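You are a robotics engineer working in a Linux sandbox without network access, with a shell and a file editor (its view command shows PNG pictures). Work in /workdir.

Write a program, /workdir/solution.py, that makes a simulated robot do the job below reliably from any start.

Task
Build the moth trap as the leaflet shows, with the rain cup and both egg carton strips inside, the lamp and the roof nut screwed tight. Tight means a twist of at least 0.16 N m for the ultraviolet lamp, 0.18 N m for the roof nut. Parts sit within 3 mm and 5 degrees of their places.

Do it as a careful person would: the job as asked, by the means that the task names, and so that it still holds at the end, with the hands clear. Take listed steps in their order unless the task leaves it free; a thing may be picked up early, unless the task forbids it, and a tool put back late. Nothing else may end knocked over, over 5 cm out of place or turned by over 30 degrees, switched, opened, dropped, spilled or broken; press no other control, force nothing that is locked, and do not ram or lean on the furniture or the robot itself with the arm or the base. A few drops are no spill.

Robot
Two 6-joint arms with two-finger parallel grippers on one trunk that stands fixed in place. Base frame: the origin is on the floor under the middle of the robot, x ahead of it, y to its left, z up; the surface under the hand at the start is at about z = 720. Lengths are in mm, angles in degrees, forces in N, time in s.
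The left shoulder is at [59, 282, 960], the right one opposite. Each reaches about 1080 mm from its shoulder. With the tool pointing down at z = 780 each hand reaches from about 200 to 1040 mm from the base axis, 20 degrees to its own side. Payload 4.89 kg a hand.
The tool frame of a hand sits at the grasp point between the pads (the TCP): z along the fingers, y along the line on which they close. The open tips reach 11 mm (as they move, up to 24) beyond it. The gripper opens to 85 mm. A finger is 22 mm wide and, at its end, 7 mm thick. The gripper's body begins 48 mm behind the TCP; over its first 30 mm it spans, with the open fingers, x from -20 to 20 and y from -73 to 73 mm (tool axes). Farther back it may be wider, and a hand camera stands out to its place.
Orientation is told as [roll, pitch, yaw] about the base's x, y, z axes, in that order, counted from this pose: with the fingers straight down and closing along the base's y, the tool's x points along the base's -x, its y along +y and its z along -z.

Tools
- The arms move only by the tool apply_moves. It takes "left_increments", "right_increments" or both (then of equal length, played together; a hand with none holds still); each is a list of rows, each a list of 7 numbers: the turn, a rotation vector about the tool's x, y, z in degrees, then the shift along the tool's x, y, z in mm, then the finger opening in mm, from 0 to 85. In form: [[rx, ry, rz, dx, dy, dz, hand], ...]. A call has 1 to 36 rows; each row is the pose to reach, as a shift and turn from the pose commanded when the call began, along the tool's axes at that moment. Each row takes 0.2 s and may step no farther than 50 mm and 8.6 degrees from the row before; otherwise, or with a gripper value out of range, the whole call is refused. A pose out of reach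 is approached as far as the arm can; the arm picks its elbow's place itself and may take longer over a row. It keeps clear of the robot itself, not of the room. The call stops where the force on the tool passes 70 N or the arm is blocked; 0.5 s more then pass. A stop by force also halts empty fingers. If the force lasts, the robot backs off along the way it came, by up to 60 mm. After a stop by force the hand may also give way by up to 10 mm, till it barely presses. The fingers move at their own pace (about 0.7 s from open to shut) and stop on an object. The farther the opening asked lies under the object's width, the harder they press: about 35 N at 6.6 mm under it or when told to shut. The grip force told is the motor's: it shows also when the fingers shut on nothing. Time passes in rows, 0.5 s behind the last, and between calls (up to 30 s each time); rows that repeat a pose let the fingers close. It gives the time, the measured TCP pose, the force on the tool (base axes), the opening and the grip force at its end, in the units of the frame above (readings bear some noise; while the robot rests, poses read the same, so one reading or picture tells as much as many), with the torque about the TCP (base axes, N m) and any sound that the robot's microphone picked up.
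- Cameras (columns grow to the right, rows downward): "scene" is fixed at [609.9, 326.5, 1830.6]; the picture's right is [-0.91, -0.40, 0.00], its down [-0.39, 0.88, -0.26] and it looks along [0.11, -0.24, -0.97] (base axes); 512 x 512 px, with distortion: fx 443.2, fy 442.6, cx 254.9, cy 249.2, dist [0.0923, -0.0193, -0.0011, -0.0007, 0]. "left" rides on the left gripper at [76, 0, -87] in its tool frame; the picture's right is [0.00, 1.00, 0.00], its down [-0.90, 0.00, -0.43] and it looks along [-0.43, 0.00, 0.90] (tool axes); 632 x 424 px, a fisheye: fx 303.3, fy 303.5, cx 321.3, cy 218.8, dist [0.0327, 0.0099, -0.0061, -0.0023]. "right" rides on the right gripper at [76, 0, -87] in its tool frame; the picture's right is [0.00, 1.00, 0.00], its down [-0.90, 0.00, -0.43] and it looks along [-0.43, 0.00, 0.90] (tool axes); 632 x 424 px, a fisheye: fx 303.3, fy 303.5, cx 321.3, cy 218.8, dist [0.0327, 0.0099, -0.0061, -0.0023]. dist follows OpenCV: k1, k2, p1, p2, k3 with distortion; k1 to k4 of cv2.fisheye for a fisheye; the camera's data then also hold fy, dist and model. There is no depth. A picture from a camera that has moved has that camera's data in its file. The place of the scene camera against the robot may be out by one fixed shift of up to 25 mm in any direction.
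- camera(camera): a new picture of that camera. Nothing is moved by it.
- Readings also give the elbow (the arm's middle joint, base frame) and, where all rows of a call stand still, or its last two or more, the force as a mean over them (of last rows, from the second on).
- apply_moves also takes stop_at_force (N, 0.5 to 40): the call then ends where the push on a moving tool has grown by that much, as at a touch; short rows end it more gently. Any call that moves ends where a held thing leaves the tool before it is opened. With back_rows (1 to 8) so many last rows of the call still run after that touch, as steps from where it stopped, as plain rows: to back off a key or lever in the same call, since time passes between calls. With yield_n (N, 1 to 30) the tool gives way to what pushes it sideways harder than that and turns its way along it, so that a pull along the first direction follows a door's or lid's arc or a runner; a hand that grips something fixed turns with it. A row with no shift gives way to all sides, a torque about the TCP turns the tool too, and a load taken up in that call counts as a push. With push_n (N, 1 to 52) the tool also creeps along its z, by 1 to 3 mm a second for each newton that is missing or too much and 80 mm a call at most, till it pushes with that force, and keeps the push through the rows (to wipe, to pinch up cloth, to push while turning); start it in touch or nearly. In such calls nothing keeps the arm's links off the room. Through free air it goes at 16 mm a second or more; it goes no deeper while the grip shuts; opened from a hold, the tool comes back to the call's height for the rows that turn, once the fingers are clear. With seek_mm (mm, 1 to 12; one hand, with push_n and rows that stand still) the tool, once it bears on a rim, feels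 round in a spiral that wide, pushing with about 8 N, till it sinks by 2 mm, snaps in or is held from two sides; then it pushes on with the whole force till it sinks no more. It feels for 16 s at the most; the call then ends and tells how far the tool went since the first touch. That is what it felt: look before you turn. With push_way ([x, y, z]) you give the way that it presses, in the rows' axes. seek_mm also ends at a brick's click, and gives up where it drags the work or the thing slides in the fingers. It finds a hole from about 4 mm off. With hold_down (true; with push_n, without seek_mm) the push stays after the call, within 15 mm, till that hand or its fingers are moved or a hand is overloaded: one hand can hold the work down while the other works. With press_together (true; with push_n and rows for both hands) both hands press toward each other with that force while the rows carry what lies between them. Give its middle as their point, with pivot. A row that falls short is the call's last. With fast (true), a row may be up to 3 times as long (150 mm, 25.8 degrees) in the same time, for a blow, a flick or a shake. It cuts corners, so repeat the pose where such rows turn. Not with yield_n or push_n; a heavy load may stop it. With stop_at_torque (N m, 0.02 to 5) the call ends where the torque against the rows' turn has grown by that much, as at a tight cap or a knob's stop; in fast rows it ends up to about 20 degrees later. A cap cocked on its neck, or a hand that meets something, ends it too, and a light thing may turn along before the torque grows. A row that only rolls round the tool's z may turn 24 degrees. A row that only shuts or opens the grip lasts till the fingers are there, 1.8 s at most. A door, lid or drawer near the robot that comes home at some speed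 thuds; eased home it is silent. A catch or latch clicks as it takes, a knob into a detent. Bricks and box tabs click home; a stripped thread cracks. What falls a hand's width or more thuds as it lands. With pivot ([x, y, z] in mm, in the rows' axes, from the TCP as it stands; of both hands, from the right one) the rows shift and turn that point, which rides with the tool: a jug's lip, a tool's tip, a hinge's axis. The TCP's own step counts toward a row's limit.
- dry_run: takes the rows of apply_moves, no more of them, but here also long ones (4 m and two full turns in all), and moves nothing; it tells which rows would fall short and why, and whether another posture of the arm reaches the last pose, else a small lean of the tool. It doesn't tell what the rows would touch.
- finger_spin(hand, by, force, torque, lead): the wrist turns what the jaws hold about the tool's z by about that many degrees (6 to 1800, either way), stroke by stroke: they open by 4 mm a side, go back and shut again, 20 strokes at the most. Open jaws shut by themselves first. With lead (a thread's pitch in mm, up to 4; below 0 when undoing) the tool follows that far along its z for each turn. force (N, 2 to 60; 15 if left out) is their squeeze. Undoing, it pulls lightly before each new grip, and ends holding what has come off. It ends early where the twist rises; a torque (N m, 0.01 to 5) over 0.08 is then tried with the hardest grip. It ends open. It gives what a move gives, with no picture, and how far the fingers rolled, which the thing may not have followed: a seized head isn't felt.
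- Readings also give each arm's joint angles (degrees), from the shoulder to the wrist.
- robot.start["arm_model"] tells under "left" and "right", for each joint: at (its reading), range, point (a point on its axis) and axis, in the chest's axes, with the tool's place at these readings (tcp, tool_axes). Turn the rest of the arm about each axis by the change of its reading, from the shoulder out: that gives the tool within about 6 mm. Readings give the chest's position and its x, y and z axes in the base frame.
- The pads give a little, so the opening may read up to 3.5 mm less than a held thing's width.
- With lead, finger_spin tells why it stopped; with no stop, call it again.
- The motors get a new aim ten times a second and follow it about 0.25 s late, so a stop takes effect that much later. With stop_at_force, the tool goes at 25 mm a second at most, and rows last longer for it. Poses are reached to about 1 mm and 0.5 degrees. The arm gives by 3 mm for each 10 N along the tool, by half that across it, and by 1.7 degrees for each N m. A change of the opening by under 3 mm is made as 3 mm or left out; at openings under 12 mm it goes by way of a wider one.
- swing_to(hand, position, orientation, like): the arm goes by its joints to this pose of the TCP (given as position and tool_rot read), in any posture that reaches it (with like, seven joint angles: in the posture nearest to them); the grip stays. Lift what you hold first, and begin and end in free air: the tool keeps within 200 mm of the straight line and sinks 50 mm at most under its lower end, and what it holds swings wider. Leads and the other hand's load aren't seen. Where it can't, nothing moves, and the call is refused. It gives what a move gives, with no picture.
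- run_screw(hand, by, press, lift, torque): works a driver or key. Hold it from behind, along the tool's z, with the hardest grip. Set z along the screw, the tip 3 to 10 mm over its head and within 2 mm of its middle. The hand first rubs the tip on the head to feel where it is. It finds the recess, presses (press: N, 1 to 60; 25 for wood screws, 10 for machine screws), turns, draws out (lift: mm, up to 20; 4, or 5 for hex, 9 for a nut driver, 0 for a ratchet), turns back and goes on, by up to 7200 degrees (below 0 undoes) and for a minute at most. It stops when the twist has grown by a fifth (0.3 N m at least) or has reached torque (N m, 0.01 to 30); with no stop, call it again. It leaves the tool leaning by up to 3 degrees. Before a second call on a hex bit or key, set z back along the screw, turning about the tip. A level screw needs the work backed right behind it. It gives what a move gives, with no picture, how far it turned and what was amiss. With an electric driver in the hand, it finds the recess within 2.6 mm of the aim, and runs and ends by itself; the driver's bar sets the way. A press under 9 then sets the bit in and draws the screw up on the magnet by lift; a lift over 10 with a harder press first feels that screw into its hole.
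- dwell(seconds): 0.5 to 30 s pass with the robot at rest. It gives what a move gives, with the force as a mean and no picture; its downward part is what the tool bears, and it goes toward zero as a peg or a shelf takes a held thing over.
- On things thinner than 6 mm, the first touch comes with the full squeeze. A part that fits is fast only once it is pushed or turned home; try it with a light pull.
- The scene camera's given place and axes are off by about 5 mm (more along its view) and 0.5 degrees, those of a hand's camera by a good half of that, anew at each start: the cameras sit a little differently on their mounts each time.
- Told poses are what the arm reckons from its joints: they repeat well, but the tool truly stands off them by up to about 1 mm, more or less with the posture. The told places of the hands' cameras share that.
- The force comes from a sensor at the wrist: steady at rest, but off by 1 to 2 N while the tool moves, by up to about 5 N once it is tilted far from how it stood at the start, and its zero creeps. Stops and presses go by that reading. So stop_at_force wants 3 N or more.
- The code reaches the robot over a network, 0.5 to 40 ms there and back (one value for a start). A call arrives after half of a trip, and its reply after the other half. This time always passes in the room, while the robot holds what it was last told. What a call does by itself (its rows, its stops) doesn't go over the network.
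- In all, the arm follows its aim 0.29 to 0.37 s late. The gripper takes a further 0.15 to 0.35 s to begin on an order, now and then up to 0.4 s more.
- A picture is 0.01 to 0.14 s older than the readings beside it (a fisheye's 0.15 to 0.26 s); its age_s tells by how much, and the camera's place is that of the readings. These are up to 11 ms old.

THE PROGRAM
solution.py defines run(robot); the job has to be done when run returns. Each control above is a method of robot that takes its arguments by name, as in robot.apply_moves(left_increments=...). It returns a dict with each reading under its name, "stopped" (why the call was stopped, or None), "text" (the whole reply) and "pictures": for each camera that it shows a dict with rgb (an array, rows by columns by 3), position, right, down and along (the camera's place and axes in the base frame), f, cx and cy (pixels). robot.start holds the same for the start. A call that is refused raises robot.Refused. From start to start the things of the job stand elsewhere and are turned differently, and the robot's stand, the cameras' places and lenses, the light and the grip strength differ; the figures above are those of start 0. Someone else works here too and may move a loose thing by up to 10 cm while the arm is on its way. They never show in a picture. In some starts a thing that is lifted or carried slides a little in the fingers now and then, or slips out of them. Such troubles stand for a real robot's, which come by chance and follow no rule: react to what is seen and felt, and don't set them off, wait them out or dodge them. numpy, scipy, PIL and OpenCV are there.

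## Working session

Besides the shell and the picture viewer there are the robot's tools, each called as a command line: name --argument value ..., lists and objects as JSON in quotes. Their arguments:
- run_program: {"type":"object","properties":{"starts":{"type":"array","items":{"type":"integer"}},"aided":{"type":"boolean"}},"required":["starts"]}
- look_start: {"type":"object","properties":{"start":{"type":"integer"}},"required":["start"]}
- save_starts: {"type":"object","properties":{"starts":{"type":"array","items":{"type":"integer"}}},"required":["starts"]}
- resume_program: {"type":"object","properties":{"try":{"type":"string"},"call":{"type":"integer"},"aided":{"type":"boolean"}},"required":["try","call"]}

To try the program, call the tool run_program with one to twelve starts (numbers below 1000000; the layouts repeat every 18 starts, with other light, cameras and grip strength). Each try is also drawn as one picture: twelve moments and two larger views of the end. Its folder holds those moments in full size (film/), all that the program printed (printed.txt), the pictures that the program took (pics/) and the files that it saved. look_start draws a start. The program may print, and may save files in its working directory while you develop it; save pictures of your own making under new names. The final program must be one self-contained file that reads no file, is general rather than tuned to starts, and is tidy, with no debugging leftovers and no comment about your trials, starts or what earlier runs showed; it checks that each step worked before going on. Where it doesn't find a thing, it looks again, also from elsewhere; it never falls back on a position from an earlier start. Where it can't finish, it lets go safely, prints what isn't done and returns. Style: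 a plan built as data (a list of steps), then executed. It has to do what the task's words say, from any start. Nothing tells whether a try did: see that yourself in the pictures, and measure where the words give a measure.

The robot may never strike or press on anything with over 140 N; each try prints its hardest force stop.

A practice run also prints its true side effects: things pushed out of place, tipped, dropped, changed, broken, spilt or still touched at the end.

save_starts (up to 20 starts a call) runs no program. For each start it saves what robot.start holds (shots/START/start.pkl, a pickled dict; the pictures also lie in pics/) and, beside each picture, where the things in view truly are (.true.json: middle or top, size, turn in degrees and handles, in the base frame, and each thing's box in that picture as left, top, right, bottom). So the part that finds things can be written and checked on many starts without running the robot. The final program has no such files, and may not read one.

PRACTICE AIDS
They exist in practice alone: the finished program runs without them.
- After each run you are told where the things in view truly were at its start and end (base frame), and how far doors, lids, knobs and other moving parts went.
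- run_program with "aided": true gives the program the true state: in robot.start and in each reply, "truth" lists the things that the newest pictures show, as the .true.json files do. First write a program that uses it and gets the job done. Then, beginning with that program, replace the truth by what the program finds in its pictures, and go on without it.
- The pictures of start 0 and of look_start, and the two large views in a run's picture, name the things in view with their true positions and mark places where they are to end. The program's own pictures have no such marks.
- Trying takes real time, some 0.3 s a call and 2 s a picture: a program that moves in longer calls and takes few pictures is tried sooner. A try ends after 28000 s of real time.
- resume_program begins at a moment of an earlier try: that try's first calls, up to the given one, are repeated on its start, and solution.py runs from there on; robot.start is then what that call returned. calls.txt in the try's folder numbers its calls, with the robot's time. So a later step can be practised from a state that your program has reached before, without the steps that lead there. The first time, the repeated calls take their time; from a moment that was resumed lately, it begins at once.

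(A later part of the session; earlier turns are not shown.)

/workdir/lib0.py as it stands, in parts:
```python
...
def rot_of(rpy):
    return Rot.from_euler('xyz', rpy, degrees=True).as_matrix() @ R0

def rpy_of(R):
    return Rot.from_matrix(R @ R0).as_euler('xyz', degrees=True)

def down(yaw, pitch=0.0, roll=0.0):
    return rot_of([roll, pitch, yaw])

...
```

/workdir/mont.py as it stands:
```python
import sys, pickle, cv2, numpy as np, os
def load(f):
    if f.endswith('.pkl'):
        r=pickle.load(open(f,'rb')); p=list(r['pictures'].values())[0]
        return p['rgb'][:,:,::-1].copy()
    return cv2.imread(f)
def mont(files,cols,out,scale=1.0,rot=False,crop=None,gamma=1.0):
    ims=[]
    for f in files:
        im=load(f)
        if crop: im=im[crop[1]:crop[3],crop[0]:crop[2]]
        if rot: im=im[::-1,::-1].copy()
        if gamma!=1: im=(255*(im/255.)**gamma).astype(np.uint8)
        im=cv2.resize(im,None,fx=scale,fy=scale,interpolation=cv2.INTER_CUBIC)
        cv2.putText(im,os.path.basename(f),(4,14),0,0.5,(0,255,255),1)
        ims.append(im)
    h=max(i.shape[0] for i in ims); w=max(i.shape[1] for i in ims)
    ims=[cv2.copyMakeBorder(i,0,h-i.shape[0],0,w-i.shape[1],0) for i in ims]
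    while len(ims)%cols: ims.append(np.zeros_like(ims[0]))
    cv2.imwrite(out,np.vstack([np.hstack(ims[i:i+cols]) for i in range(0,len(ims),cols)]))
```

View /workdir/v/a.png

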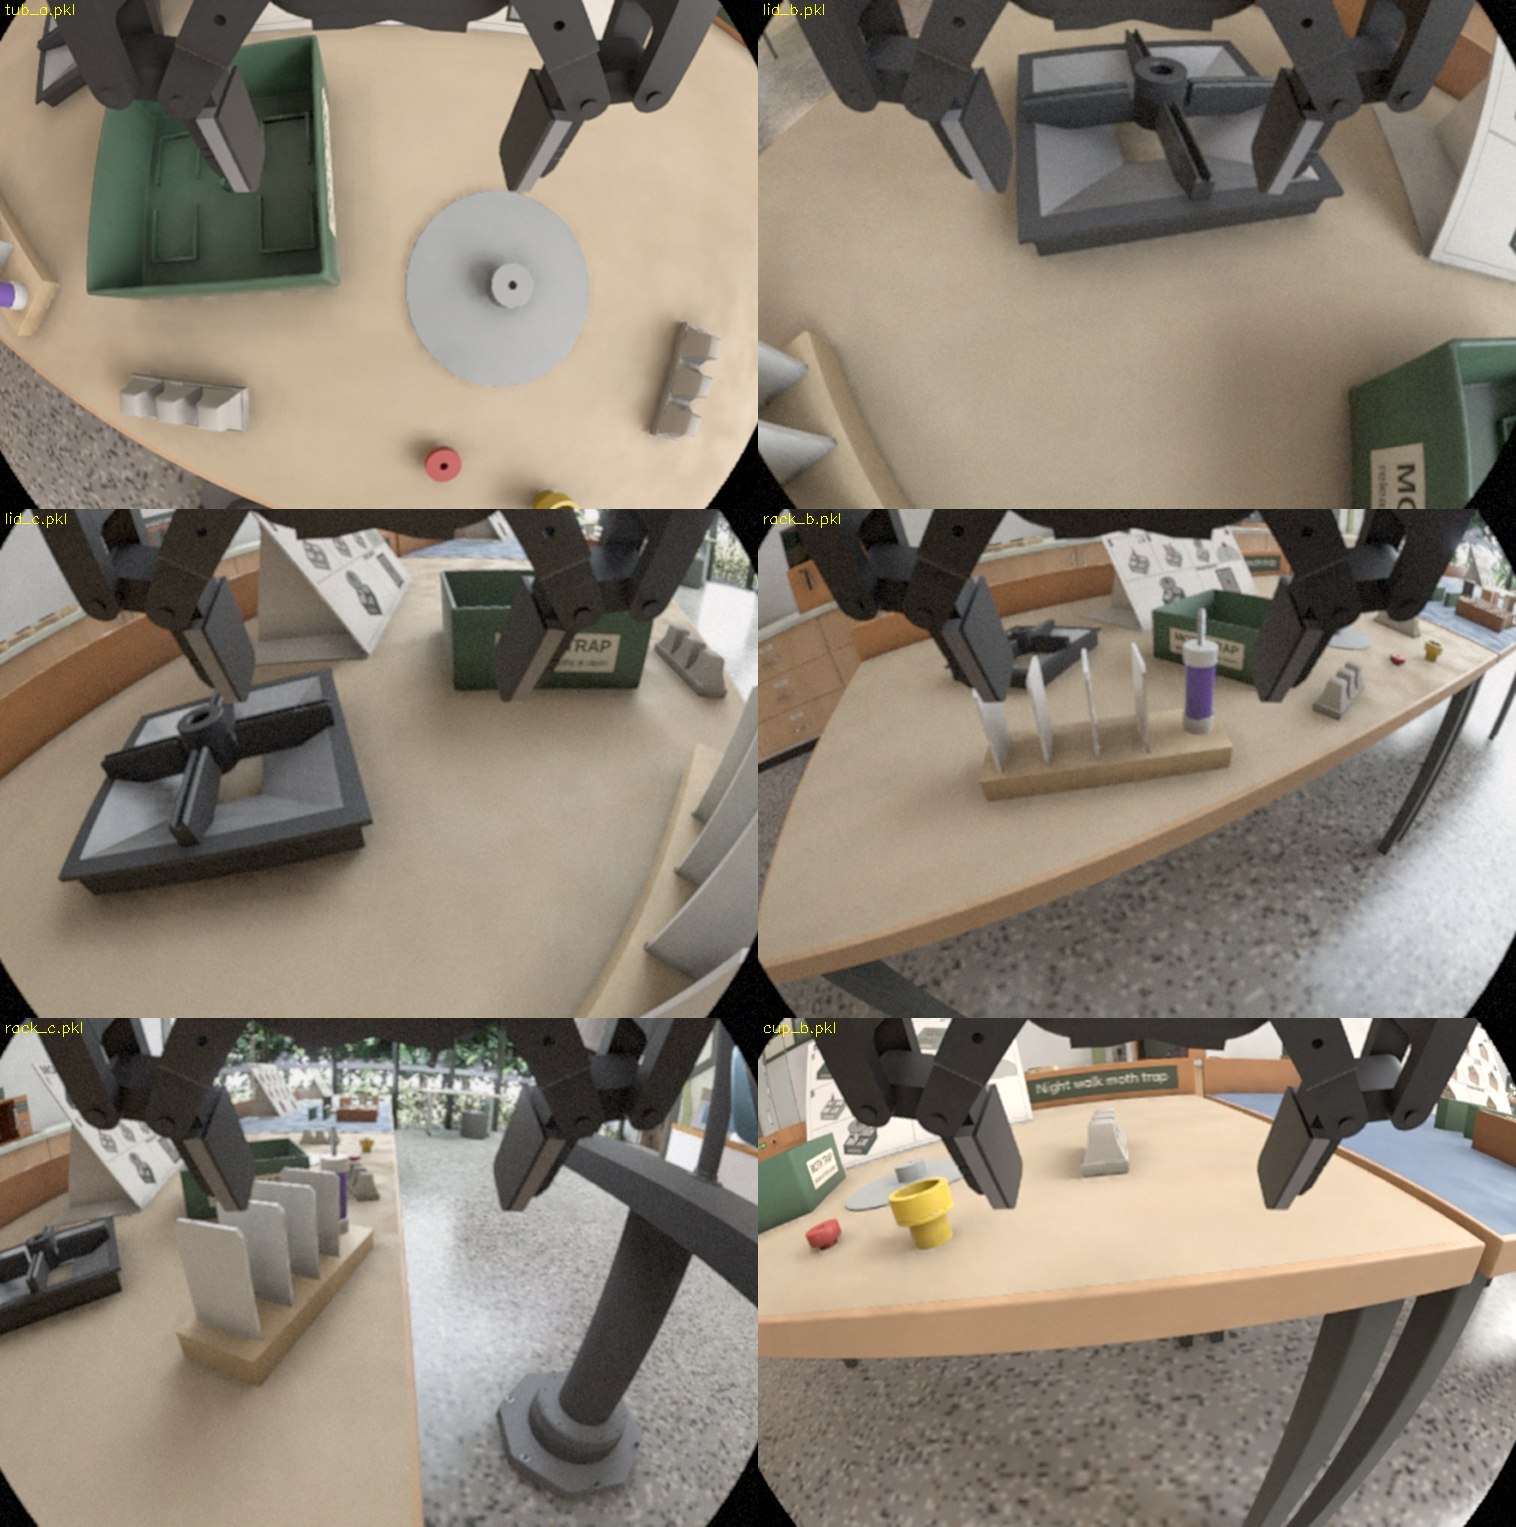

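```bash
cd /workdir; python3 -c "
from lib0 import *
np.set_printoptions(precision=3,suppress=True,linewidth=200)
for i in range(0,18,2):
    s=pickle.load(open(f'shots/{i}/start.pkl','rb'))
    for side in ('left','right'):
        p=s['pictures'][side]; R=rot_of(s[side+'_tool_rot'])
        print(i,side,R.T@(p['position']-np.array(s[side+'_position'])),R.T@p['along'],R.T@p['right'],p['f'],p['fy'],p['cx'],p['cy'],p['dist'],p['rgb'].shape, s['arm_model'][side]['point'][0])
    p=s['pictures']['scene']; print('   ',p['f'],p['cx'],p['cy'],p['dist'],p['rgb'].shape)
"; python3 -c "
import pickle
r=pickle.load(open('/workdir/runs/003_start10/tub_a.pkl','rb'))
print({k:v for k,v in r.items() if k not in('pictures','truth')})
print({k:v for k,v in r['pictures']['right'].items() if k!='rgb'})
"
```

```text
0 left [ 76.8  -0.7 -87.3] [-0.43   0.001  0.903] [-0.001  1.    -0.002] 303.3 303.5 321.3 218.8 [ 0.033  0.01  -0.006 -0.002] (424, 632, 3) [60.0, 420.0, 0.0]
0 right [ 76.   -1.  -86.9] [-0.43   0.002  0.903] [ 0.     1.    -0.002] 303.3 303.5 321.3 218.8 [ 0.033  0.01  -0.006 -0.002] (424, 632, 3) [60.0, -420.0, 0.0]
    443.2 254.9 249.2 [ 0.092 -0.019 -0.001 -0.001  0.   ] (512, 512, 3)
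2 left [ 76.6  -0.9 -87.2] [-0.432 -0.001  0.902] [-0.     1.     0.001] 303.3 303.5 321.3 218.8 [ 0.033  0.01  -0.006 -0.002] (424, 632, 3) [60.0, 420.0, 0.0]
2 right [ 76.1  -0.8 -87.4] [-0.431 -0.001  0.902] [-0.001  1.     0.001] 303.3 303.5 321.3 218.8 [ 0.033  0.01  -0.006 -0.002] (424, 632, 3) [60.0, -420.0, 0.0]
    406.7 254.9 249.2 [ 0.092 -0.019 -0.001 -0.001  0.   ] (512, 512, 3)
4 left [ 76.647  -0.586 -87.233] [-0.431  0.002  0.902] [ 0.001  1.    -0.002] 303.3 303.5 321.3 218.8 [ 0.033  0.01  -0.006 -0.002] (424, 632, 3) [60.0, 420.0, 0.0]
4 right [ 76.002  -1.167 -87.1  ] [-0.432  0.001  0.902] [-0.     1.    -0.001] 303.3 303.5 321.3 218.8 [ 0.033  0.01  -0.006 -0.002] (424, 632, 3) [60.0, -420.0, 0.0]
    412.2 254.9 249.2 [ 0.092 -0.019 -0.001 -0.001  0.   ] (512, 512, 3)
6 left [ 77.8  -0.9 -86.6] [-0.431 -0.     0.902] [-0.001  1.     0.   ] 303.3 303.5 321.3 218.8 [ 0.033  0.01  -0.006 -0.002] (424, 632, 3) [60.0, 420.0, 0.0]
6 right [ 75.8  -0.7 -87. ] [-0.431 -0.     0.902] [0. 1. 0.] 303.3 303.5 321.3 218.8 [ 0.033  0.01  -0.006 -0.002] (424, 632, 3) [60.0, -420.0, 0.0]
    414.3 254.9 249.2 [ 0.092 -0.019 -0.001 -0.001  0.   ] (512, 512, 3)
8 left [ 76.498  -0.934 -87.4  ] [-0.43   0.001  0.902] [ 0.001  1.    -0.   ] 303.3 303.5 321.3 218.8 [ 0.033  0.01  -0.006 -0.002] (424, 632, 3) [60.0, 420.0, 0.0]
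8 right [ 76.298  -1.033 -86.8  ] [-0.431  0.001  0.903] [ 0.001  1.    -0.001] 303.3 303.5 321.3 218.8 [ 0.033  0.01  -0.006 -0.002] (424, 632, 3) [60.0, -420.0, 0.0]
    432.7 254.9 249.2 [ 0.092 -0.019 -0.001 -0.001  0.   ] (512, 512, 3)
10 left [ 76.6  -0.9 -87.1] [-0.431 -0.001  0.902] [-0.001  1.     0.   ] 303.3 303.5 321.3 218.8 [ 0.033  0.01  -0.006 -0.002] (424, 632, 3) [60.0, 420.0, 0.0]
10 right [ 76.   -0.8 -87.1] [-0.431 -0.     0.902] [-0.001  1.    -0.   ] 303.3 303.5 321.3 218.8 [ 0.033  0.01  -0.006 -0.002] (424, 632, 3) [60.0, -420.0, 0.0]
    443.4 254.9 249.2 [ 0.092 -0.019 -0.001 -0.001  0.   ] (512, 512, 3)
12 left [ 76.698  -1.034 -87.1  ] [-0.432 -0.001  0.902] [0.    1.    0.001] 303.3 303.5 321.3 218.8 [ 0.033  0.01  -0.006 -0.002] (424, 632, 3) [60.0, 420.0, 0.0]
12 right [ 76.   -0.7 -86.9] [-0.432 -0.001  0.902] [-0.001  1.     0.   ] 303.3 303.5 321.3 218.8 [ 0.033  0.01  -0.006 -0.002] (424, 632, 3) [60.0, -420.0, 0.0]
    376.9 254.9 249.2 [ 0.092 -0.019 -0.001 -0.001  0.   ] (512, 512, 3)
14 left [ 76.798  -1.034 -87.1  ] [-0.431 -0.001  0.903] [0.    1.    0.001] 303.3 303.5 321.3 218.8 [ 0.033  0.01  -0.006 -0.002] (424, 632, 3) [60.0, 420.0, 0.0]
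14 right [ 75.699  -0.832 -87.3  ] [-0.43   0.     0.903] [ 0.  1. -0.] 303.3 303.5 321.3 218.8 [ 0.033  0.01  -0.006 -0.002] (424, 632, 3) [60.0, -420.0, 0.0]
    469.3 254.9 249.2 [ 0.092 -0.019 -0.001 -0.001  0.   ] (512, 512, 3)
16 left [ 76.599  -0.734 -87.2  ] [-0.43   0.     0.903] [0.002 1.    0.   ] 303.3 303.5 321.3 218.8 [ 0.033  0.01  -0.006 -0.002] (424, 632, 3) [60.0, 420.0, 0.0]
16 right [ 76.1  -0.8 -87.1] [-0.431  0.001  0.902] [ 0.001  1.    -0.001] 303.3 303.5 321.3 218.8 [ 0.033  0.01  -0.006 -0.002] (424, 632, 3) [60.0, -420.0, 0.0]
    662.9 254.9 249.2 [ 0.092 -0.019 -0.001 -0.001  0.   ] (512, 512, 3)
{'stopped': None, 'text': 'taken', 'taken': ''}
{'position': array([ 764.8,  -92.5, 1001.2]), 'right': array([-0.3151,  0.949 ,  0.0124]), 'down': array([0.9352, 0.3084, 0.1736]), 'along': array([ 0.161 ,  0.0663, -0.9848]), 'f': 303.3, 'cx': 321.3, 'cy': 218.8, 'fy': 303.5, 'dist': array([ 0.0327,  0.0099, -0.0061, -0.0023]), 'model': 'fisheye', 'age_s': 0.247}
```

```bash
cd /workdir; cat > lib1.py <<'EOF'

def wrap(a, period=360.0):
    return (a + period / 2) % period - period / 2

def joints(side, p, R):
    """(q1, elbow stretch, q7)"""
    s = 1.0 if side == 'left' else -1.0
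    z = R[:, 2]
    W = np.asarray(p, float) - 242.0 * z - np.array([60.0, 420.0 * s, 960.0])
    d = math.hypot(W[0], W[1])
    a = math.atan2(W[1], W[0]) + s * math.asin(min(1, 138.0 / d))
    n = np.array([-math.sin(a), math.cos(a), 0.0])
    a5 = np.cross(z, n); a5 /= np.linalg.norm(a5)
    if a5 @ np.cross([0, 0, -1.0], n) < 0 and z[2] < 0: a5 = -a5
    V = W + s * 138.0 * n - 100.0 * a5
    roll = math.degrees(math.atan2(np.cross(a5, -R[:, 0]) @ -z, a5 @ -R[:, 0]))
    return math.degrees(a), np.linalg.norm(V), roll

class Logged:
    def __init__(s, robot):
        s._r = robot; s.start = robot.start; s.Refused = robot.Refused; s.n = 0; s.f = open('log.txt', 'w')
    def __getattr__(s, name):
        def call(**kw):
            s.n += 1
            short = {k: (f'{len(v)} rows, last {np.round(v[-1], 1).tolist()}' if k.endswith('increments') else v) for k, v in kw.items()}
            s.f.write(f'--- {s.n} {name} {short}\n'); s.f.flush()
            r = getattr(s._r, name)(**kw)
            side = kw.get('hand') or ('left' if 'left_increments' in kw else 'right')
            other = 'right_' if side == 'left' else 'left_'
            keep = [l for l in r['text'].split('\n') if not l.startswith(('chest', other, side + '_elbow'))]
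            s.f.write('    ' + '; '.join(keep).replace(side + '_', '') + '\n'); s.f.flush()
            return r
        return call

class Arm:
    def __init__(s, robot, side):
        s.robot, s.side = robot, side
        s.read(robot.start)
        s.p, s.R = s.mp, s.mR
        s.gap = 85.0
    def read(s, r):
        s.last = r
        s.mp = np.array(r[s.side + '_position'], float)
        s.mR = rot_of(r[s.side + '_tool_rot'])
        s.force = np.array(r[s.side + '_force']); s.width = r[s.side + '_finger_gap']
        return r
    def go(s, p=None, R=None, gap=None, step=45.0, turn=8.0, hold=0, **kw):
        p = s.p if p is None else np.array(p, float)
        R = s.R if R is None else R
        gap = s.gap if gap is None else gap
        assert joints(s.side, p, R)[1] < 816, ('reach', p, joints(s.side, p, R))
        while True:
            d = s.R.T @ (p - s.p)
            rv = Rot.from_matrix(s.R.T @ R).as_rotvec(degrees=True)
            n = max(1, math.ceil(np.linalg.norm(d) / step), math.ceil(np.linalg.norm(rv) / turn))
            m = min(n, 36 - hold)
            rows = [list(rv * k / n) + list(d * k / n) + [gap] for k in range(1, m + 1)]
            rows += [rows[-1]] * hold
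            rows = [[float(x) for x in r] for r in rows]
            r = s.read(s.robot.apply_moves(**{s.side + '_increments': rows}, **kw))
            s.gap = gap
            s.p = s.p + s.R @ (d * m / n)
            s.R = s.R @ Rot.from_rotvec(rv * m / n, degrees=True).as_matrix()
            if r['stopped'] or 'push_n' in kw or np.linalg.norm(s.p - s.mp) > 4:
                s.p, s.R = s.mp, s.mR
                return r
            if m == n:
                return r
    def snap(s, name=None):
        r = s.robot.camera(camera=s.side)
        if name:
            r['tool'] = (s.mp, s.mR, s.side, s.width)
            pickle.dump(r, open(name + '.pkl', 'wb'))
        return r

CAMP = np.array([76.0, 0, -87.0]); CAMD = np.array([-0.43, 0, 0.903])
def view_pose(target, R, dist):
    return np.array(target, float) - R @ (CAMP + CAMD * dist)
EOF
cat > body.py <<'EOF'

def run(robot):
    robot = Logged(robot)
    L, Rr = Arm(robot, 'left'), Arm(robot, 'right')
    T = {}
    for t in robot.start['truth']:
        T.setdefault(t['name'], []).append(t)
    def shot(a, name, target, R, dist, hi=900):
        p = view_pose(target, R, dist)
        j = joints(a.side, p, R)
        if j[1] > 812 or abs(j[2]) > 170:
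            print('skip', name, j); return
        hi = max(a.p[2], p[2], hi)
        if joints(a.side, [p[0], p[1], hi], R)[1] > 812: 
            print('skip hi', name, j); return
        if hi > a.p[2] + 1: a.go([a.p[0], a.p[1], hi])
        a.go([p[0], p[1], hi], R)
        r = a.go(p, R, hold=3)
        print(name, np.round(p, 1), r['stopped'], r[a.side + '_position'], np.round(rpy_of(R), 1), r[a.side + '_tool_rot'], np.round(j, 1), r[a.side + '_joint angles'])
        a.snap(name)
    t = T['moth trap tub'][0]; c = t['centre']; y = t['yaw']
    Rr.go([500, -400, 1000])
    for k, yy in enumerate((y - 90, y, y + 90, y - 180)):
        shot(L, f'tub_{k}', [c[0], c[1], 740], down(yy, 15), 235, 860)
        if k == 3: break
        shot(L, f'tubc_{k}', [c[0], c[1], 725], down(yy, 0), 190, 860)
    shot(L, 'tub_s', [c[0], c[1], 725], down(y, -10), 150, 860)
    t = T['funnel lid'][0]; c = t['centre']; y = wrap(t['yaw'], 90)
    for k, yy in enumerate((y - 90, y, y + 90)):
        shot(L, f'lid_{k}', [c[0], c[1], 770], down(yy, 22), 190)
        shot(L, f'lidc_{k}', [c[0], c[1], 770], down(yy, -10), 150, 800)
    shot(L, f'lid_s', [c[0], c[1], 750], down(y + 90, -35), 190, 800)
    c = T['ultraviolet lamp'][0]['centre']; y = T['vane rack'][0]['yaw'] + 90
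    shot(L, 'lamp_a', [c[0], c[1], 830], down(y, 15), 165)
    shot(L, 'lamp_b', [c[0], c[1], 800], down(y, -50), 175)
    c = T['vane rack'][0]['centre']
    shot(L, 'rack_a', [c[0], c[1], 780], down(y, 22), 220)
    shot(L, 'rack_b', [c[0], c[1], 780], down(y, -10), 200)
    c = max(T['vane'], key=lambda t: t['centre'][1])['centre']
    shot(L, 'rack_c', c, down(y - 90, -45), 180)
    shot(L, 'rack_d', [c[0], c[1], 800], down(y - 90, 0), 180)
    L.go([L.p[0], L.p[1], 1000]); L.go([550, 400, 1000], down(0))
    c = T['rain roof'][0]['centre']
    shot(Rr, 'roof_a', c, down(0, 0), 200)
    shot(Rr, 'roof_b', c, down(0, -40), 210)
    c = T['roof nut'][0]['centre']
    shot(Rr, 'nut_a', c, down(0, 15), 150)
    shot(Rr, 'nut_b', c, down(0, -40), 165)
    c = T['rain cup'][0]['centre']
    shot(Rr, 'cup_a', c, down(0, 22), 150)
    shot(Rr, 'cup_b', c, down(60, -30), 175)
    t = min(T['egg carton strip'], key=lambda t: t['centre'][1]); c = t['centre']; y = wrap(t['yaw'] + 90, 180)
    shot(Rr, 'egg_a', c, down(y, 22), 170)
    shot(Rr, 'egg_b', c, down(y, -35), 185)
    shot(Rr, 'egg_c', c, down(y + 90, -30), 200)
    Rr.go(Rr.p + [0, 0, 200])
EOF
cat lib0.py lib1.py body.py > solution.py; python3 -c "
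from solution import *
for i in (0,3,10):
  s=pickle.load(open(f'shots/{i}/start.pkl','rb'))
  for side in ('left','right'):
    q=s[side+'_joint angles']; print(joints(side,s[side+'_position'],rot_of(s[side+'_tool_rot'])), q, math.sqrt(425**2+392**2+2*425*392*math.cos(math.radians(q[3]))))
print(joints('right',[1021.8, -355.1, 892.1],rot_of([1.2, -29.3, 15.0])), math.sqrt(425**2+392**2+2*425*392*math.cos(math.radians(44.7))))
"
```

```text
(-0.11720719418055213, np.float64(511.85673331040607), 0.11720719418055213) [0.6, 1.2, 0.0, 102.4, 103.6, 90.0, 0.5] 512.5809096990782
(0.6949603344567591, np.float64(627.999566034849), -0.6949603344567591) [1.1, 22.3, 0.0, 79.4, 101.7, 90.0, 1.0] 628.9527724910339
(-15.829822525363568, np.float64(565.8979431133095), 15.829822525363571) [16.3, 7.6, 0.0, 92.3, 99.9, 90.0, 16.3] 566.4954428132244
(-5.372727439578378, np.float64(578.9779180544555), 5.372719304334518) [-5.0, 18.2, 0.0, 89.6, 107.8, 90.0, -5.0] 580.1854496032116
(-11.576407587320496, np.float64(501.6977582550355), 11.576407587320496) [12.0, 5.3, 0.0, 104.2, 109.6, 90.0, 12.0] 502.54609641821213
(3.4418491009995154, np.float64(533.5176832063911), -3.4418491009995154) [3.9, 12.2, 0.0, 98.4, 110.5, 90.0, 3.9] 534.428793089411
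(-7.370670912262224, np.float64(755.2143752002731), 19.825180140557055) 755.7297034618138
```

run_program --starts '[8]' --aided true

```text
start 8: the program ran to its end; ended at 139 s after 99 calls; force stops 0; side effects: none; picture: runs/004_start8/film.png
truly, at the start (base frame, mm): moth trap tub middle [759.0, 114.0, 757.0], turned -11.0 degrees; egg carton strip middle [661.0, -71.0, 740.0], turned -2.0 degrees; egg carton strip middle [706.0, -293.0, 740.0], turned 104.0 degrees; rain cup middle [680.0, -133.0, 737.0], turned 72.0 degrees; funnel lid middle [859.0, 449.0, 748.0], turned 179.0 degrees; vane middle [658.0, 446.0, 774.0], turned -99.0 degrees; vane middle [651.0, 405.0, 774.0], turned -99.0 degrees; vane middle [644.0, 363.0, 774.0], turned -99.0 degrees; vane middle [637.0, 322.0, 774.0], turned -99.0 degrees; rain roof middle [960.0, -156.0, 730.0], turned -3.0 degrees; ultraviolet lamp middle [629.0, 271.0, 793.0], turned -99.0 degrees; roof nut middle [892.0, -301.0, 728.0], turned -93.0 degrees; vane rack middle [643.0, 357.0, 732.0], turned -99.0 degrees
truly, at the end (base frame, mm): moth trap tub middle [799.0, 44.0, 757.0], turned -9.0 degrees; egg carton strip middle [661.0, -71.0, 740.0], turned -2.0 degrees; egg carton strip middle [706.0, -293.0, 740.0], turned 104.0 degrees; rain cup middle [680.0, -133.0, 737.0], turned 72.0 degrees; funnel lid middle [859.0, 449.0, 748.0], turned 179.0 degrees; vane middle [658.0, 446.0, 774.0], turned -99.0 degrees; vane middle [651.0, 405.0, 774.0], turned -99.0 degrees; vane middle [644.0, 363.0, 774.0], turned -99.0 degrees; vane middle [637.0, 322.0, 774.0], turned -99.0 degrees; rain roof middle [960.0, -156.0, 730.0], turned -3.0 degrees; ultraviolet lamp middle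 [629.0, 271.0, 793.0], turned -99.0 degrees; roof nut middle [892.0, -301.0, 728.0], turned -93.0 degrees; vane rack middle [643.0, 357.0, 732.0], turned -99.0 degrees
.6, 69.5, 67.7]
lidc_2 [859.1 451.9 819.7] None [859.1, 452.3, 820.3] [ -0. -10.  89.] [0.0, -10.1, 89.1] [  9.2 692.9  79.6] [-8.9, 51.6, 0.0, 63.8, 117.1, 100.0, 80.0]
lid_s [858.1 395.8 816. ] None [858.2, 396.2, 816.3] [  0. -35.  89.] [0.0, -34.9, 89.2] [ -1.8 702.5  91. ] [2.0, 56.2, 0.0, 61.2, 116.6, 124.9, 91.5]
lamp_a [649.7 267.7 888.6] None [649.3, 268.3, 888.8] [ 0. 15. -9.] [0.0, 14.9, -8.9] [ -2.1 591.1  -6.7] [2.4, 29.9, 0.0, 87.4, 102.6, 91.7, -6.2]
lamp_b [575.7 279.4 846.2] None [575.7, 279.8, 845.9] [  0. -50.  -9.] [-0.3, -49.8, -8.6] [  4.6 259.4  -8.9] [-3.9, 32.8, 0.0, 143.0, 224.9, 80.2, -8.2]
rack_a [667.3 353.2 890.5] None [667.3, 353.1, 890.9] [-0. 22. -9.] [0.0, 21.9, -9.0] [  4.7 624.8 -12.7] [-4.4, 34.0, 0.0, 80.2, 92.8, 95.0, -12.5]
rack_b [617.2 361.1 870.4] None [617.0, 361.2, 870.5] [  0. -10.  -9.] [0.1, -10.1, -9.0] [  9.6 422.3 -18.4] [-9.2, 16.7, 0.0, 117.9, 144.3, 86.9, -17.9]
rack_c [666.5 499.7 826.4] None [666.4, 500.1, 826.5] [  0. -45. -99.] [0.0, -45.0, -98.8] [  33.1  590.6 -142. ] [-32.9, 39.4, 0.0, 87.5, 93.3, 58.1, -141.5]
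rack_d [658.2 447.4 875.5] None [658.0, 447.6, 875.5] [  0.   0. -99.] [0.2, 0.0, -98.9] [  15.9  507.8 -114.9] [-15.6, 23.2, 0.0, 103.3, 126.7, 89.9, -114.5]
skip roof_a (7.972958192392963, np.float64(824.8031946570057), -7.972958192392963)
roof_b [ 883.1 -156.   799.4] None [882.8, -156.0, 799.6] [  0. -40.   0.] [0.0, -40.2, 0.0] [ 10.5 628.5  -8.1] [10.9, 55.8, 0.0, 79.4, 174.9, 97.0, 8.4]
skip nut_a (-1.187174747479046, np.float64(822.1365024712073), 1.146733741089255)
nut_b [ 856.  -301.   778.7] None [856.4, -300.3, 778.7] [  0. -40.   0.] [0.0, -40.2, 0.0] [ -1.7 563.2   1.3] [-1.3, 52.2, 0.0, 92.7, 185.1, 89.2, -1.0]
cup_a [ 708.8 -133.   777.6] None [709.0, -133.0, 777.2] [ 0. 22.  0.] [0.0, 22.1, 0.1] [ 11.2 692.6 -10.4] [11.5, 53.0, 0.0, 63.8, 95.2, 85.7, 10.6]
cup_b [ 662.6 -163.2  798.9] None [663.1, -163.3, 798.7] [  0. -30.  60.] [0.0, -29.9, 59.9] [  1.5 450.5  54.7] [1.9, 34.6, 0.0, 112.9, 164.4, 65.0, -54.2]
egg_a [ 732.8 -286.3  800.6] None [732.9, -286.2, 800.2] [ 0. 22. 14.] [-0.1, 21.9, 14.1] [  1.3 678.8  11.8] [1.7, 49.1, 0.0, 67.6, 95.4, 94.7, -11.6]
egg_b [ 658.6 -304.8  803.5] None [659.3, -304.6, 803.3] [  0. -35.  14.] [-0.1, -35.0, 14.1] [ -7.1 366.9  17.5] [-6.5, 33.4, 0.0, 126.5, 193.1, 78.4, -17.1]
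egg_c [ 719.4 -346.8  816.1] None [720.1, -346.9, 815.9] [  0. -30. 104.] [0.1, -30.3, 104.2] [-15.2 587.3 122.8] [-14.9, 39.4, 0.0, 87.6, 111.1, 63.9, -122.8]
```

```bash
cd /workdir; head -14 runs/004_start8/printed.txt | cut -c1-150; head -40 runs/004_start8/log.txt | cut -c1-260;  python3 -c "
from mont import *
import glob
d='runs/004_start8/'
mont(sorted(glob.glob(d+'tub*.pkl'))[:6],2,'v/a.png',1.2,True,gamma=0.6)
"
```

```text
tub_0 [757.4 105.9 867.4] None [757.6, 106.0, 867.7] [   0.   15. -101.] [0.1, 15.0, -100.9] [-18.5 684.9 -82.2] [18.8, 46.3, 0.0, 66.0, 110.3, 104.9,
tubc_0 [760.1 119.6 809.6] None [760.7, 119.9, 809.6] [   0.    0. -101.] [0.0, 0.0, -101.0] [-12.8 655.6 -88.2] [13.1, 47.1, 0.0, 73.2, 120.3, 90.0, 
tub_1 [767.1 112.4 867.4] None [767.4, 112.8, 867.8] [  0.  15. -11.] [0.0, 15.0, -10.9] [-13.  743.2   2. ] [13.3, 53.6, 0.0, 48.8, 87.4, 89.4, 2.3]
tubc_1 [753.4 115.1 809.6] None [753.9, 115.3, 809.9] [  0.   0. -11.] [0.1, 0.1, -10.9] [-13.2 651.3   2.2] [13.6, 46.6, 0.0, 74.0, 120.5, 90.1, 2.6]
tub_2 [760.6 122.1 867.4] None [761.1, 122.5, 867.9] [ 0. 15. 79.] [-0.1, 15.1, 79.1] [ -7.8 653.7  86.7] [8.0, 42.3, 0.0, 73.6, 115.2, 74.9, 87.0]
tubc_2 [757.9 108.4 809.6] None [758.3, 108.9, 809.5] [ 0.  0. 79.] [-0.1, 0.1, 79.1] [-13.7 658.2  92.7] [13.9, 47.4, 0.0, 72.6, 120.1, 89.9, 93.0]
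skip tub_3 (-13.454269130358277, np.float64(594.9198305998409), -177.6292609646294)
tub_s [761.9 113.4 774.7] None [762.1, 114.0, 774.5] [ -0. -10. -11.] [0.0, -9.9, -11.0] [-13.3 614.2   2.3] [13.6, 47.5, 0.0, 82.3, 139.7, 90.4, 2.6]
lid_0 [858.5 422.6 850.5] None [858.5, 423.1, 850.8] [  0.  22. -91.] [0.1, 22.0, -90.8] [  3.6 698.9 -95. ] [-3.3, 51.0, 0.0, 62.3, 115.2, 111.9, -94
lidc_0 [858.9 446.1 819.7] None [858.9, 446.6, 819.9] [  0. -10. -91.] [0.1, -10.0, -90.9] [  14.8  698.3 -106. ] [-14.5, 51.7, 0.0, 62.5, 111.6, 80.4
skip lid_1 (10.346425238787416, np.float64(827.0497433051014), -10.539432942967986)
lidc_1 [861.9 448.9 819.7] None [861.7, 449.4, 820.4] [  0. -10.  -1.] [0.2, -10.2, -0.9] [ 12.7 654.3 -13.5] [-12.4, 47.8, 0.0, 73.7, 131.5, 87.9, -1
lid_2 [859.5 475.4 850.5] None [859.3, 475.6, 850.5] [ 0. 22. 89.] [0.0, 22.0, 89.0] [ 20.1 715.3  67.4] [-19.8, 52.0, 0.0, 57.8, 101.6, 69.5, 67.7]
lidc_2 [859.1 451.9 819.7] None [859.1, 452.3, 820.3] [ -0. -10.  89.] [0.0, -10.1, 89.1] [  9.2 692.9  79.6] [-8.9, 51.6, 0.0, 63.8, 117.1, 100.0, 80
--- 1 apply_moves {'right_increments': '5 rows, last [0.0, 0.0, 0.0, 19.6, -190.2, 67.0, 85.0]'}
    time_s: 1.7; position: [500.3, -400.2, 1000.6]; tool_rot: [0.2, -0.1, -0.1]; force: [-0.1, 0.8, 0.2]; torque: [-0.13, 0.0, 0.01]; finger_gap: 85.1; finger_force: 0.1; joint angles: [-15.2, -6.3, 0.0, 117.2, 110.9, 89.8, -15.2]; right joints allow a turn ab
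--- 2 apply_moves {'left_increments': '13 rows, last [-13.2, 10.9, 100.3, -171.2, -252.9, 0.0, 85.0]'}
    time_s: 5.0; position: [757.4, 106.2, 1026.8]; tool_rot: [-0.2, 15.3, -101.1]; force: [-0.1, -0.7, -2.2]; torque: [0.16, -0.03, 0.0]; finger_gap: 85.1; finger_force: 0.0; joint angles: [18.9, 41.1, 0.0, 51.3, 90.0, 105.1, -81.9]; left joints allow a turn a
--- 3 apply_moves {'left_increments': '7 rows, last [-0.0, -0.0, -0.0, -41.3, 0.0, 154.0, 85.0]'}
    time_s: 7.1; position: [757.6, 106.0, 867.7]; tool_rot: [0.1, 15.0, -100.9]; force: [-0.1, -0.8, -1.0]; mean force: [0.0, -1.13, -1.5]; torque: [0.13, 0.0, 0.0]; finger_gap: 85.1; finger_force: 0.1; joint angles: [18.8, 46.3, 0.0, 66.0, 110.3, 104.9, -81.9
--- 4 camera {'camera': 'left'}
    taken
--- 5 apply_moves {'left_increments': '2 rows, last [-0.0, -15.0, -0.0, 13.4, -0.0, 3.6, 85.0]'}
    time_s: 8.3; position: [760.2, 119.7, 868.0]; tool_rot: [0.0, 0.0, -101.0]; force: [-0.7, -0.4, -0.6]; torque: [0.06, -0.11, -0.01]; finger_gap: 85.1; finger_force: 0.1; joint angles: [13.1, 43.3, 0.0, 70.6, 113.9, 90.0, -87.9]; left joints allow a turn ab
--- 6 apply_moves {'left_increments': '5 rows, last [0.0, -0.0, -0.0, 0.0, -0.0, 57.9, 85.0]'}
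    time_s: 10.0; position: [760.7, 119.9, 809.6]; tool_rot: [0.0, 0.0, -101.0]; force: [0.0, 0.2, -0.6]; mean force: [0.06, -0.11, -0.65]; torque: [-0.03, 0.0, 0.01]; finger_gap: 85.1; finger_force: 0.0; joint angles: [13.1, 47.1, 0.0, 73.2, 120.3, 90.0, -87.
--- 7 camera {'camera': 'left'}
    taken
--- 8 apply_moves {'left_increments': '2 rows, last [0.0, 0.0, 0.0, -0.0, 0.0, -57.9, 85.0]'}
    time_s: 11.1; position: [760.2, 119.9, 867.5]; tool_rot: [0.1, 0.0, -101.0]; force: [-0.2, -0.1, -1.3]; torque: [0.01, -0.01, -0.01]; finger_gap: 85.1; finger_force: 0.1; joint angles: [13.1, 43.4, 0.0, 70.7, 114.1, 90.0, -87.9]; left joints allow a turn a
--- 9 apply_moves {'left_increments': '12 rows, last [11.8, 11.8, -89.4, -5.7, 8.2, -0.0, 85.0]'}
    time_s: 14.2; position: [767.3, 112.6, 867.7]; tool_rot: [0.1, 15.0, -10.8]; force: [0.3, -0.6, -1.8]; torque: [0.09, 0.09, -0.03]; finger_gap: 85.1; finger_force: 0.0; joint angles: [13.3, 53.6, 0.0, 48.8, 87.5, 89.4, 2.4]; left joints allow a turn about 
--- 10 apply_moves {'left_increments': '4 rows, last [0.0, 0.0, -0.0, 0.0, 0.0, 0.0, 85.0]'}
    time_s: 15.7; position: [767.4, 112.8, 867.8]; tool_rot: [0.0, 15.0, -10.9]; force: [0.2, -0.6, -2.1]; mean force: [0.33, -0.69, -2.14]; torque: [0.09, 0.08, -0.03]; finger_gap: 85.1; finger_force: 0.1; joint angles: [13.3, 53.6, 0.0, 48.8, 87.4, 89.4, 2.3
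--- 11 camera {'camera': 'left'}
    taken
--- 12 apply_moves {'left_increments': '2 rows, last [-0.0, -15.0, -0.0, 13.4, 0.0, 3.6, 85.0]'}
    time_s: 16.8; position: [753.6, 115.4, 867.0]; tool_rot: [0.1, 0.1, -10.9]; force: [-0.4, 0.6, -0.6]; torque: [-0.07, -0.06, -0.01]; finger_gap: 85.1; finger_force: 0.1; joint angles: [13.6, 42.9, 0.0, 71.4, 114.2, 90.1, 2.6]; left joints allow a turn abou
--- 13 apply_moves {'left_increments': '5 rows, last [-0.0, 0.0, -0.0, 0.0, 0.0, 57.9, 85.0]'}
    time_s: 18.5; position: [753.9, 115.3, 809.9]; tool_rot: [0.1, 0.1, -10.9]; force: [0.7, -0.4, -1.2]; mean force: [0.5, -0.43, -1.1]; torque: [0.05, 0.09, 0.0]; finger_gap: 85.1; finger_force: 0.1; joint angles: [13.6, 46.6, 0.0, 74.0, 120.5, 90.1, 2.6]; l
--- 14 camera {'camera': 'left'}
    taken
--- 15 apply_moves {'left_increments': '2 rows, last [0.0, 0.0, 0.0, -0.0, -0.0, -57.9, 85.0]'}
    time_s: 19.6; position: [753.4, 115.3, 867.6]; tool_rot: [0.1, 0.1, -10.9]; force: [-0.1, -0.3, -0.9]; torque: [0.04, -0.02, -0.01]; finger_gap: 85.1; finger_force: 0.2; joint angles: [13.6, 42.8, 0.0, 71.5, 114.3, 90.1, 2.6]; left joints allow a turn abou
--- 16 apply_moves {'left_increments': '12 rows, last [11.8, 11.8, -89.4, -5.7, 8.2, -0.0, 85.0]'}
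    time_s: 22.7; position: [761.0, 122.4, 867.9]; tool_rot: [0.0, 15.1, 79.2]; force: [-0.8, 0.6, -0.1]; torque: [-0.08, -0.13, 0.04]; finger_gap: 85.1; finger_force: 0.0; joint angles: [8.0, 42.3, 0.0, 73.6, 115.2, 74.9, 87.1]; left joints allow a turn about
--- 17 apply_moves {'left_increments': '4 rows, last [0.0, -0.0, -0.0, 0.0, 0.0, 0.0, 85.0]'}
    time_s: 24.2; position: [761.1, 122.5, 867.9]; tool_rot: [-0.1, 15.1, 79.1]; force: [-0.6, 0.9, -0.1]; mean force: [-0.72, 0.77, -0.04]; torque: [-0.12, -0.11, 0.04]; finger_gap: 85.1; finger_force: 0.0; joint angles: [8.0, 42.3, 0.0, 73.6, 115.2, 74.9, 87
--- 18 camera {'camera': 'left'}
    taken
--- 19 apply_moves {'left_increments': '2 rows, last [-0.0, -15.0, -0.0, 13.4, -0.0, 3.6, 85.0]'}
    time_s: 25.3; position: [758.3, 108.8, 867.8]; tool_rot: [0.0, 0.1, 79.1]; force: [0.0, 0.0, -0.7]; torque: [-0.01, -0.02, 0.0]; finger_gap: 85.1; finger_force: 0.1; joint angles: [13.9, 43.7, 0.0, 70.0, 113.7, 89.9, 93.0]; left joints allow a turn about t
--- 20 apply_moves {'left_increments': '5 rows, last [-0.0, -0.0, 0.0, 0.0, -0.0, 57.9, 85.0]'}
    time_s: 27.0; position: [758.3, 108.9, 809.5]; tool_rot: [-0.1, 0.1, 79.1]; force: [-0.7, -0.8, -0.3]; mean force: [-0.5, -0.58, -0.44]; torque: [0.11, -0.11, 0.01]; finger_gap: 85.1; finger_force: 0.1; joint angles: [13.9, 47.4, 0.0, 72.6, 120.1, 89.9, 93
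```

View /workdir/v/a.png

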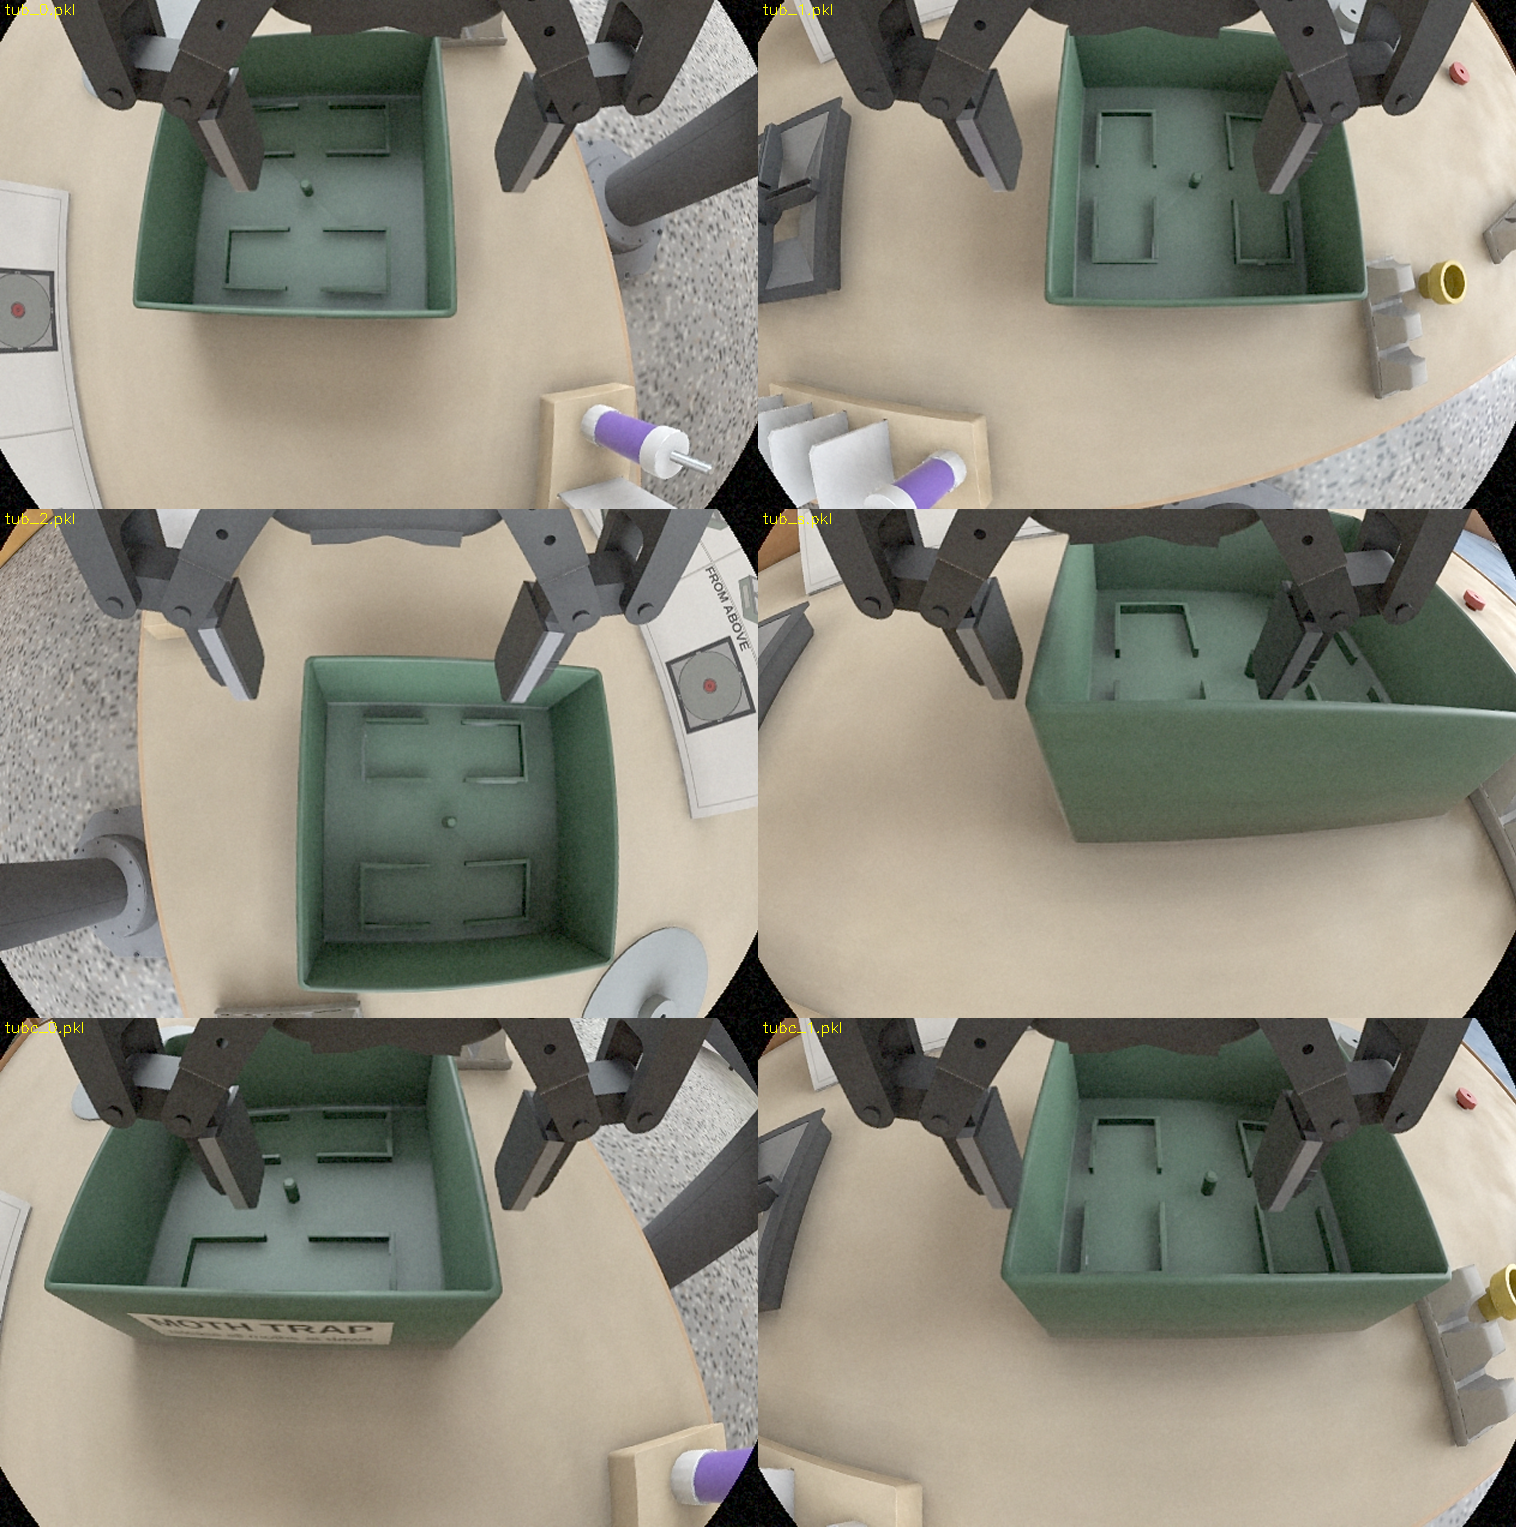

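```bash
cd /workdir; python3 -c "
from mont import *
import glob
d='runs/004_start8/'
mont([d+x+'.pkl' for x in ('lid_0','lid_2','lidc_1','lid_s')],2,'v/a.png',1.9,True,gamma=0.55,crop=(110,80,530,424))
mont([d+x+'.pkl' for x in ('lamp_a','lamp_b','rack_a','rack_b','rack_c','rack_d')],3,'v/b.png',1.5,True,gamma=1.2,crop=(150,60,490,424))
"
```

```text
(no output)
```

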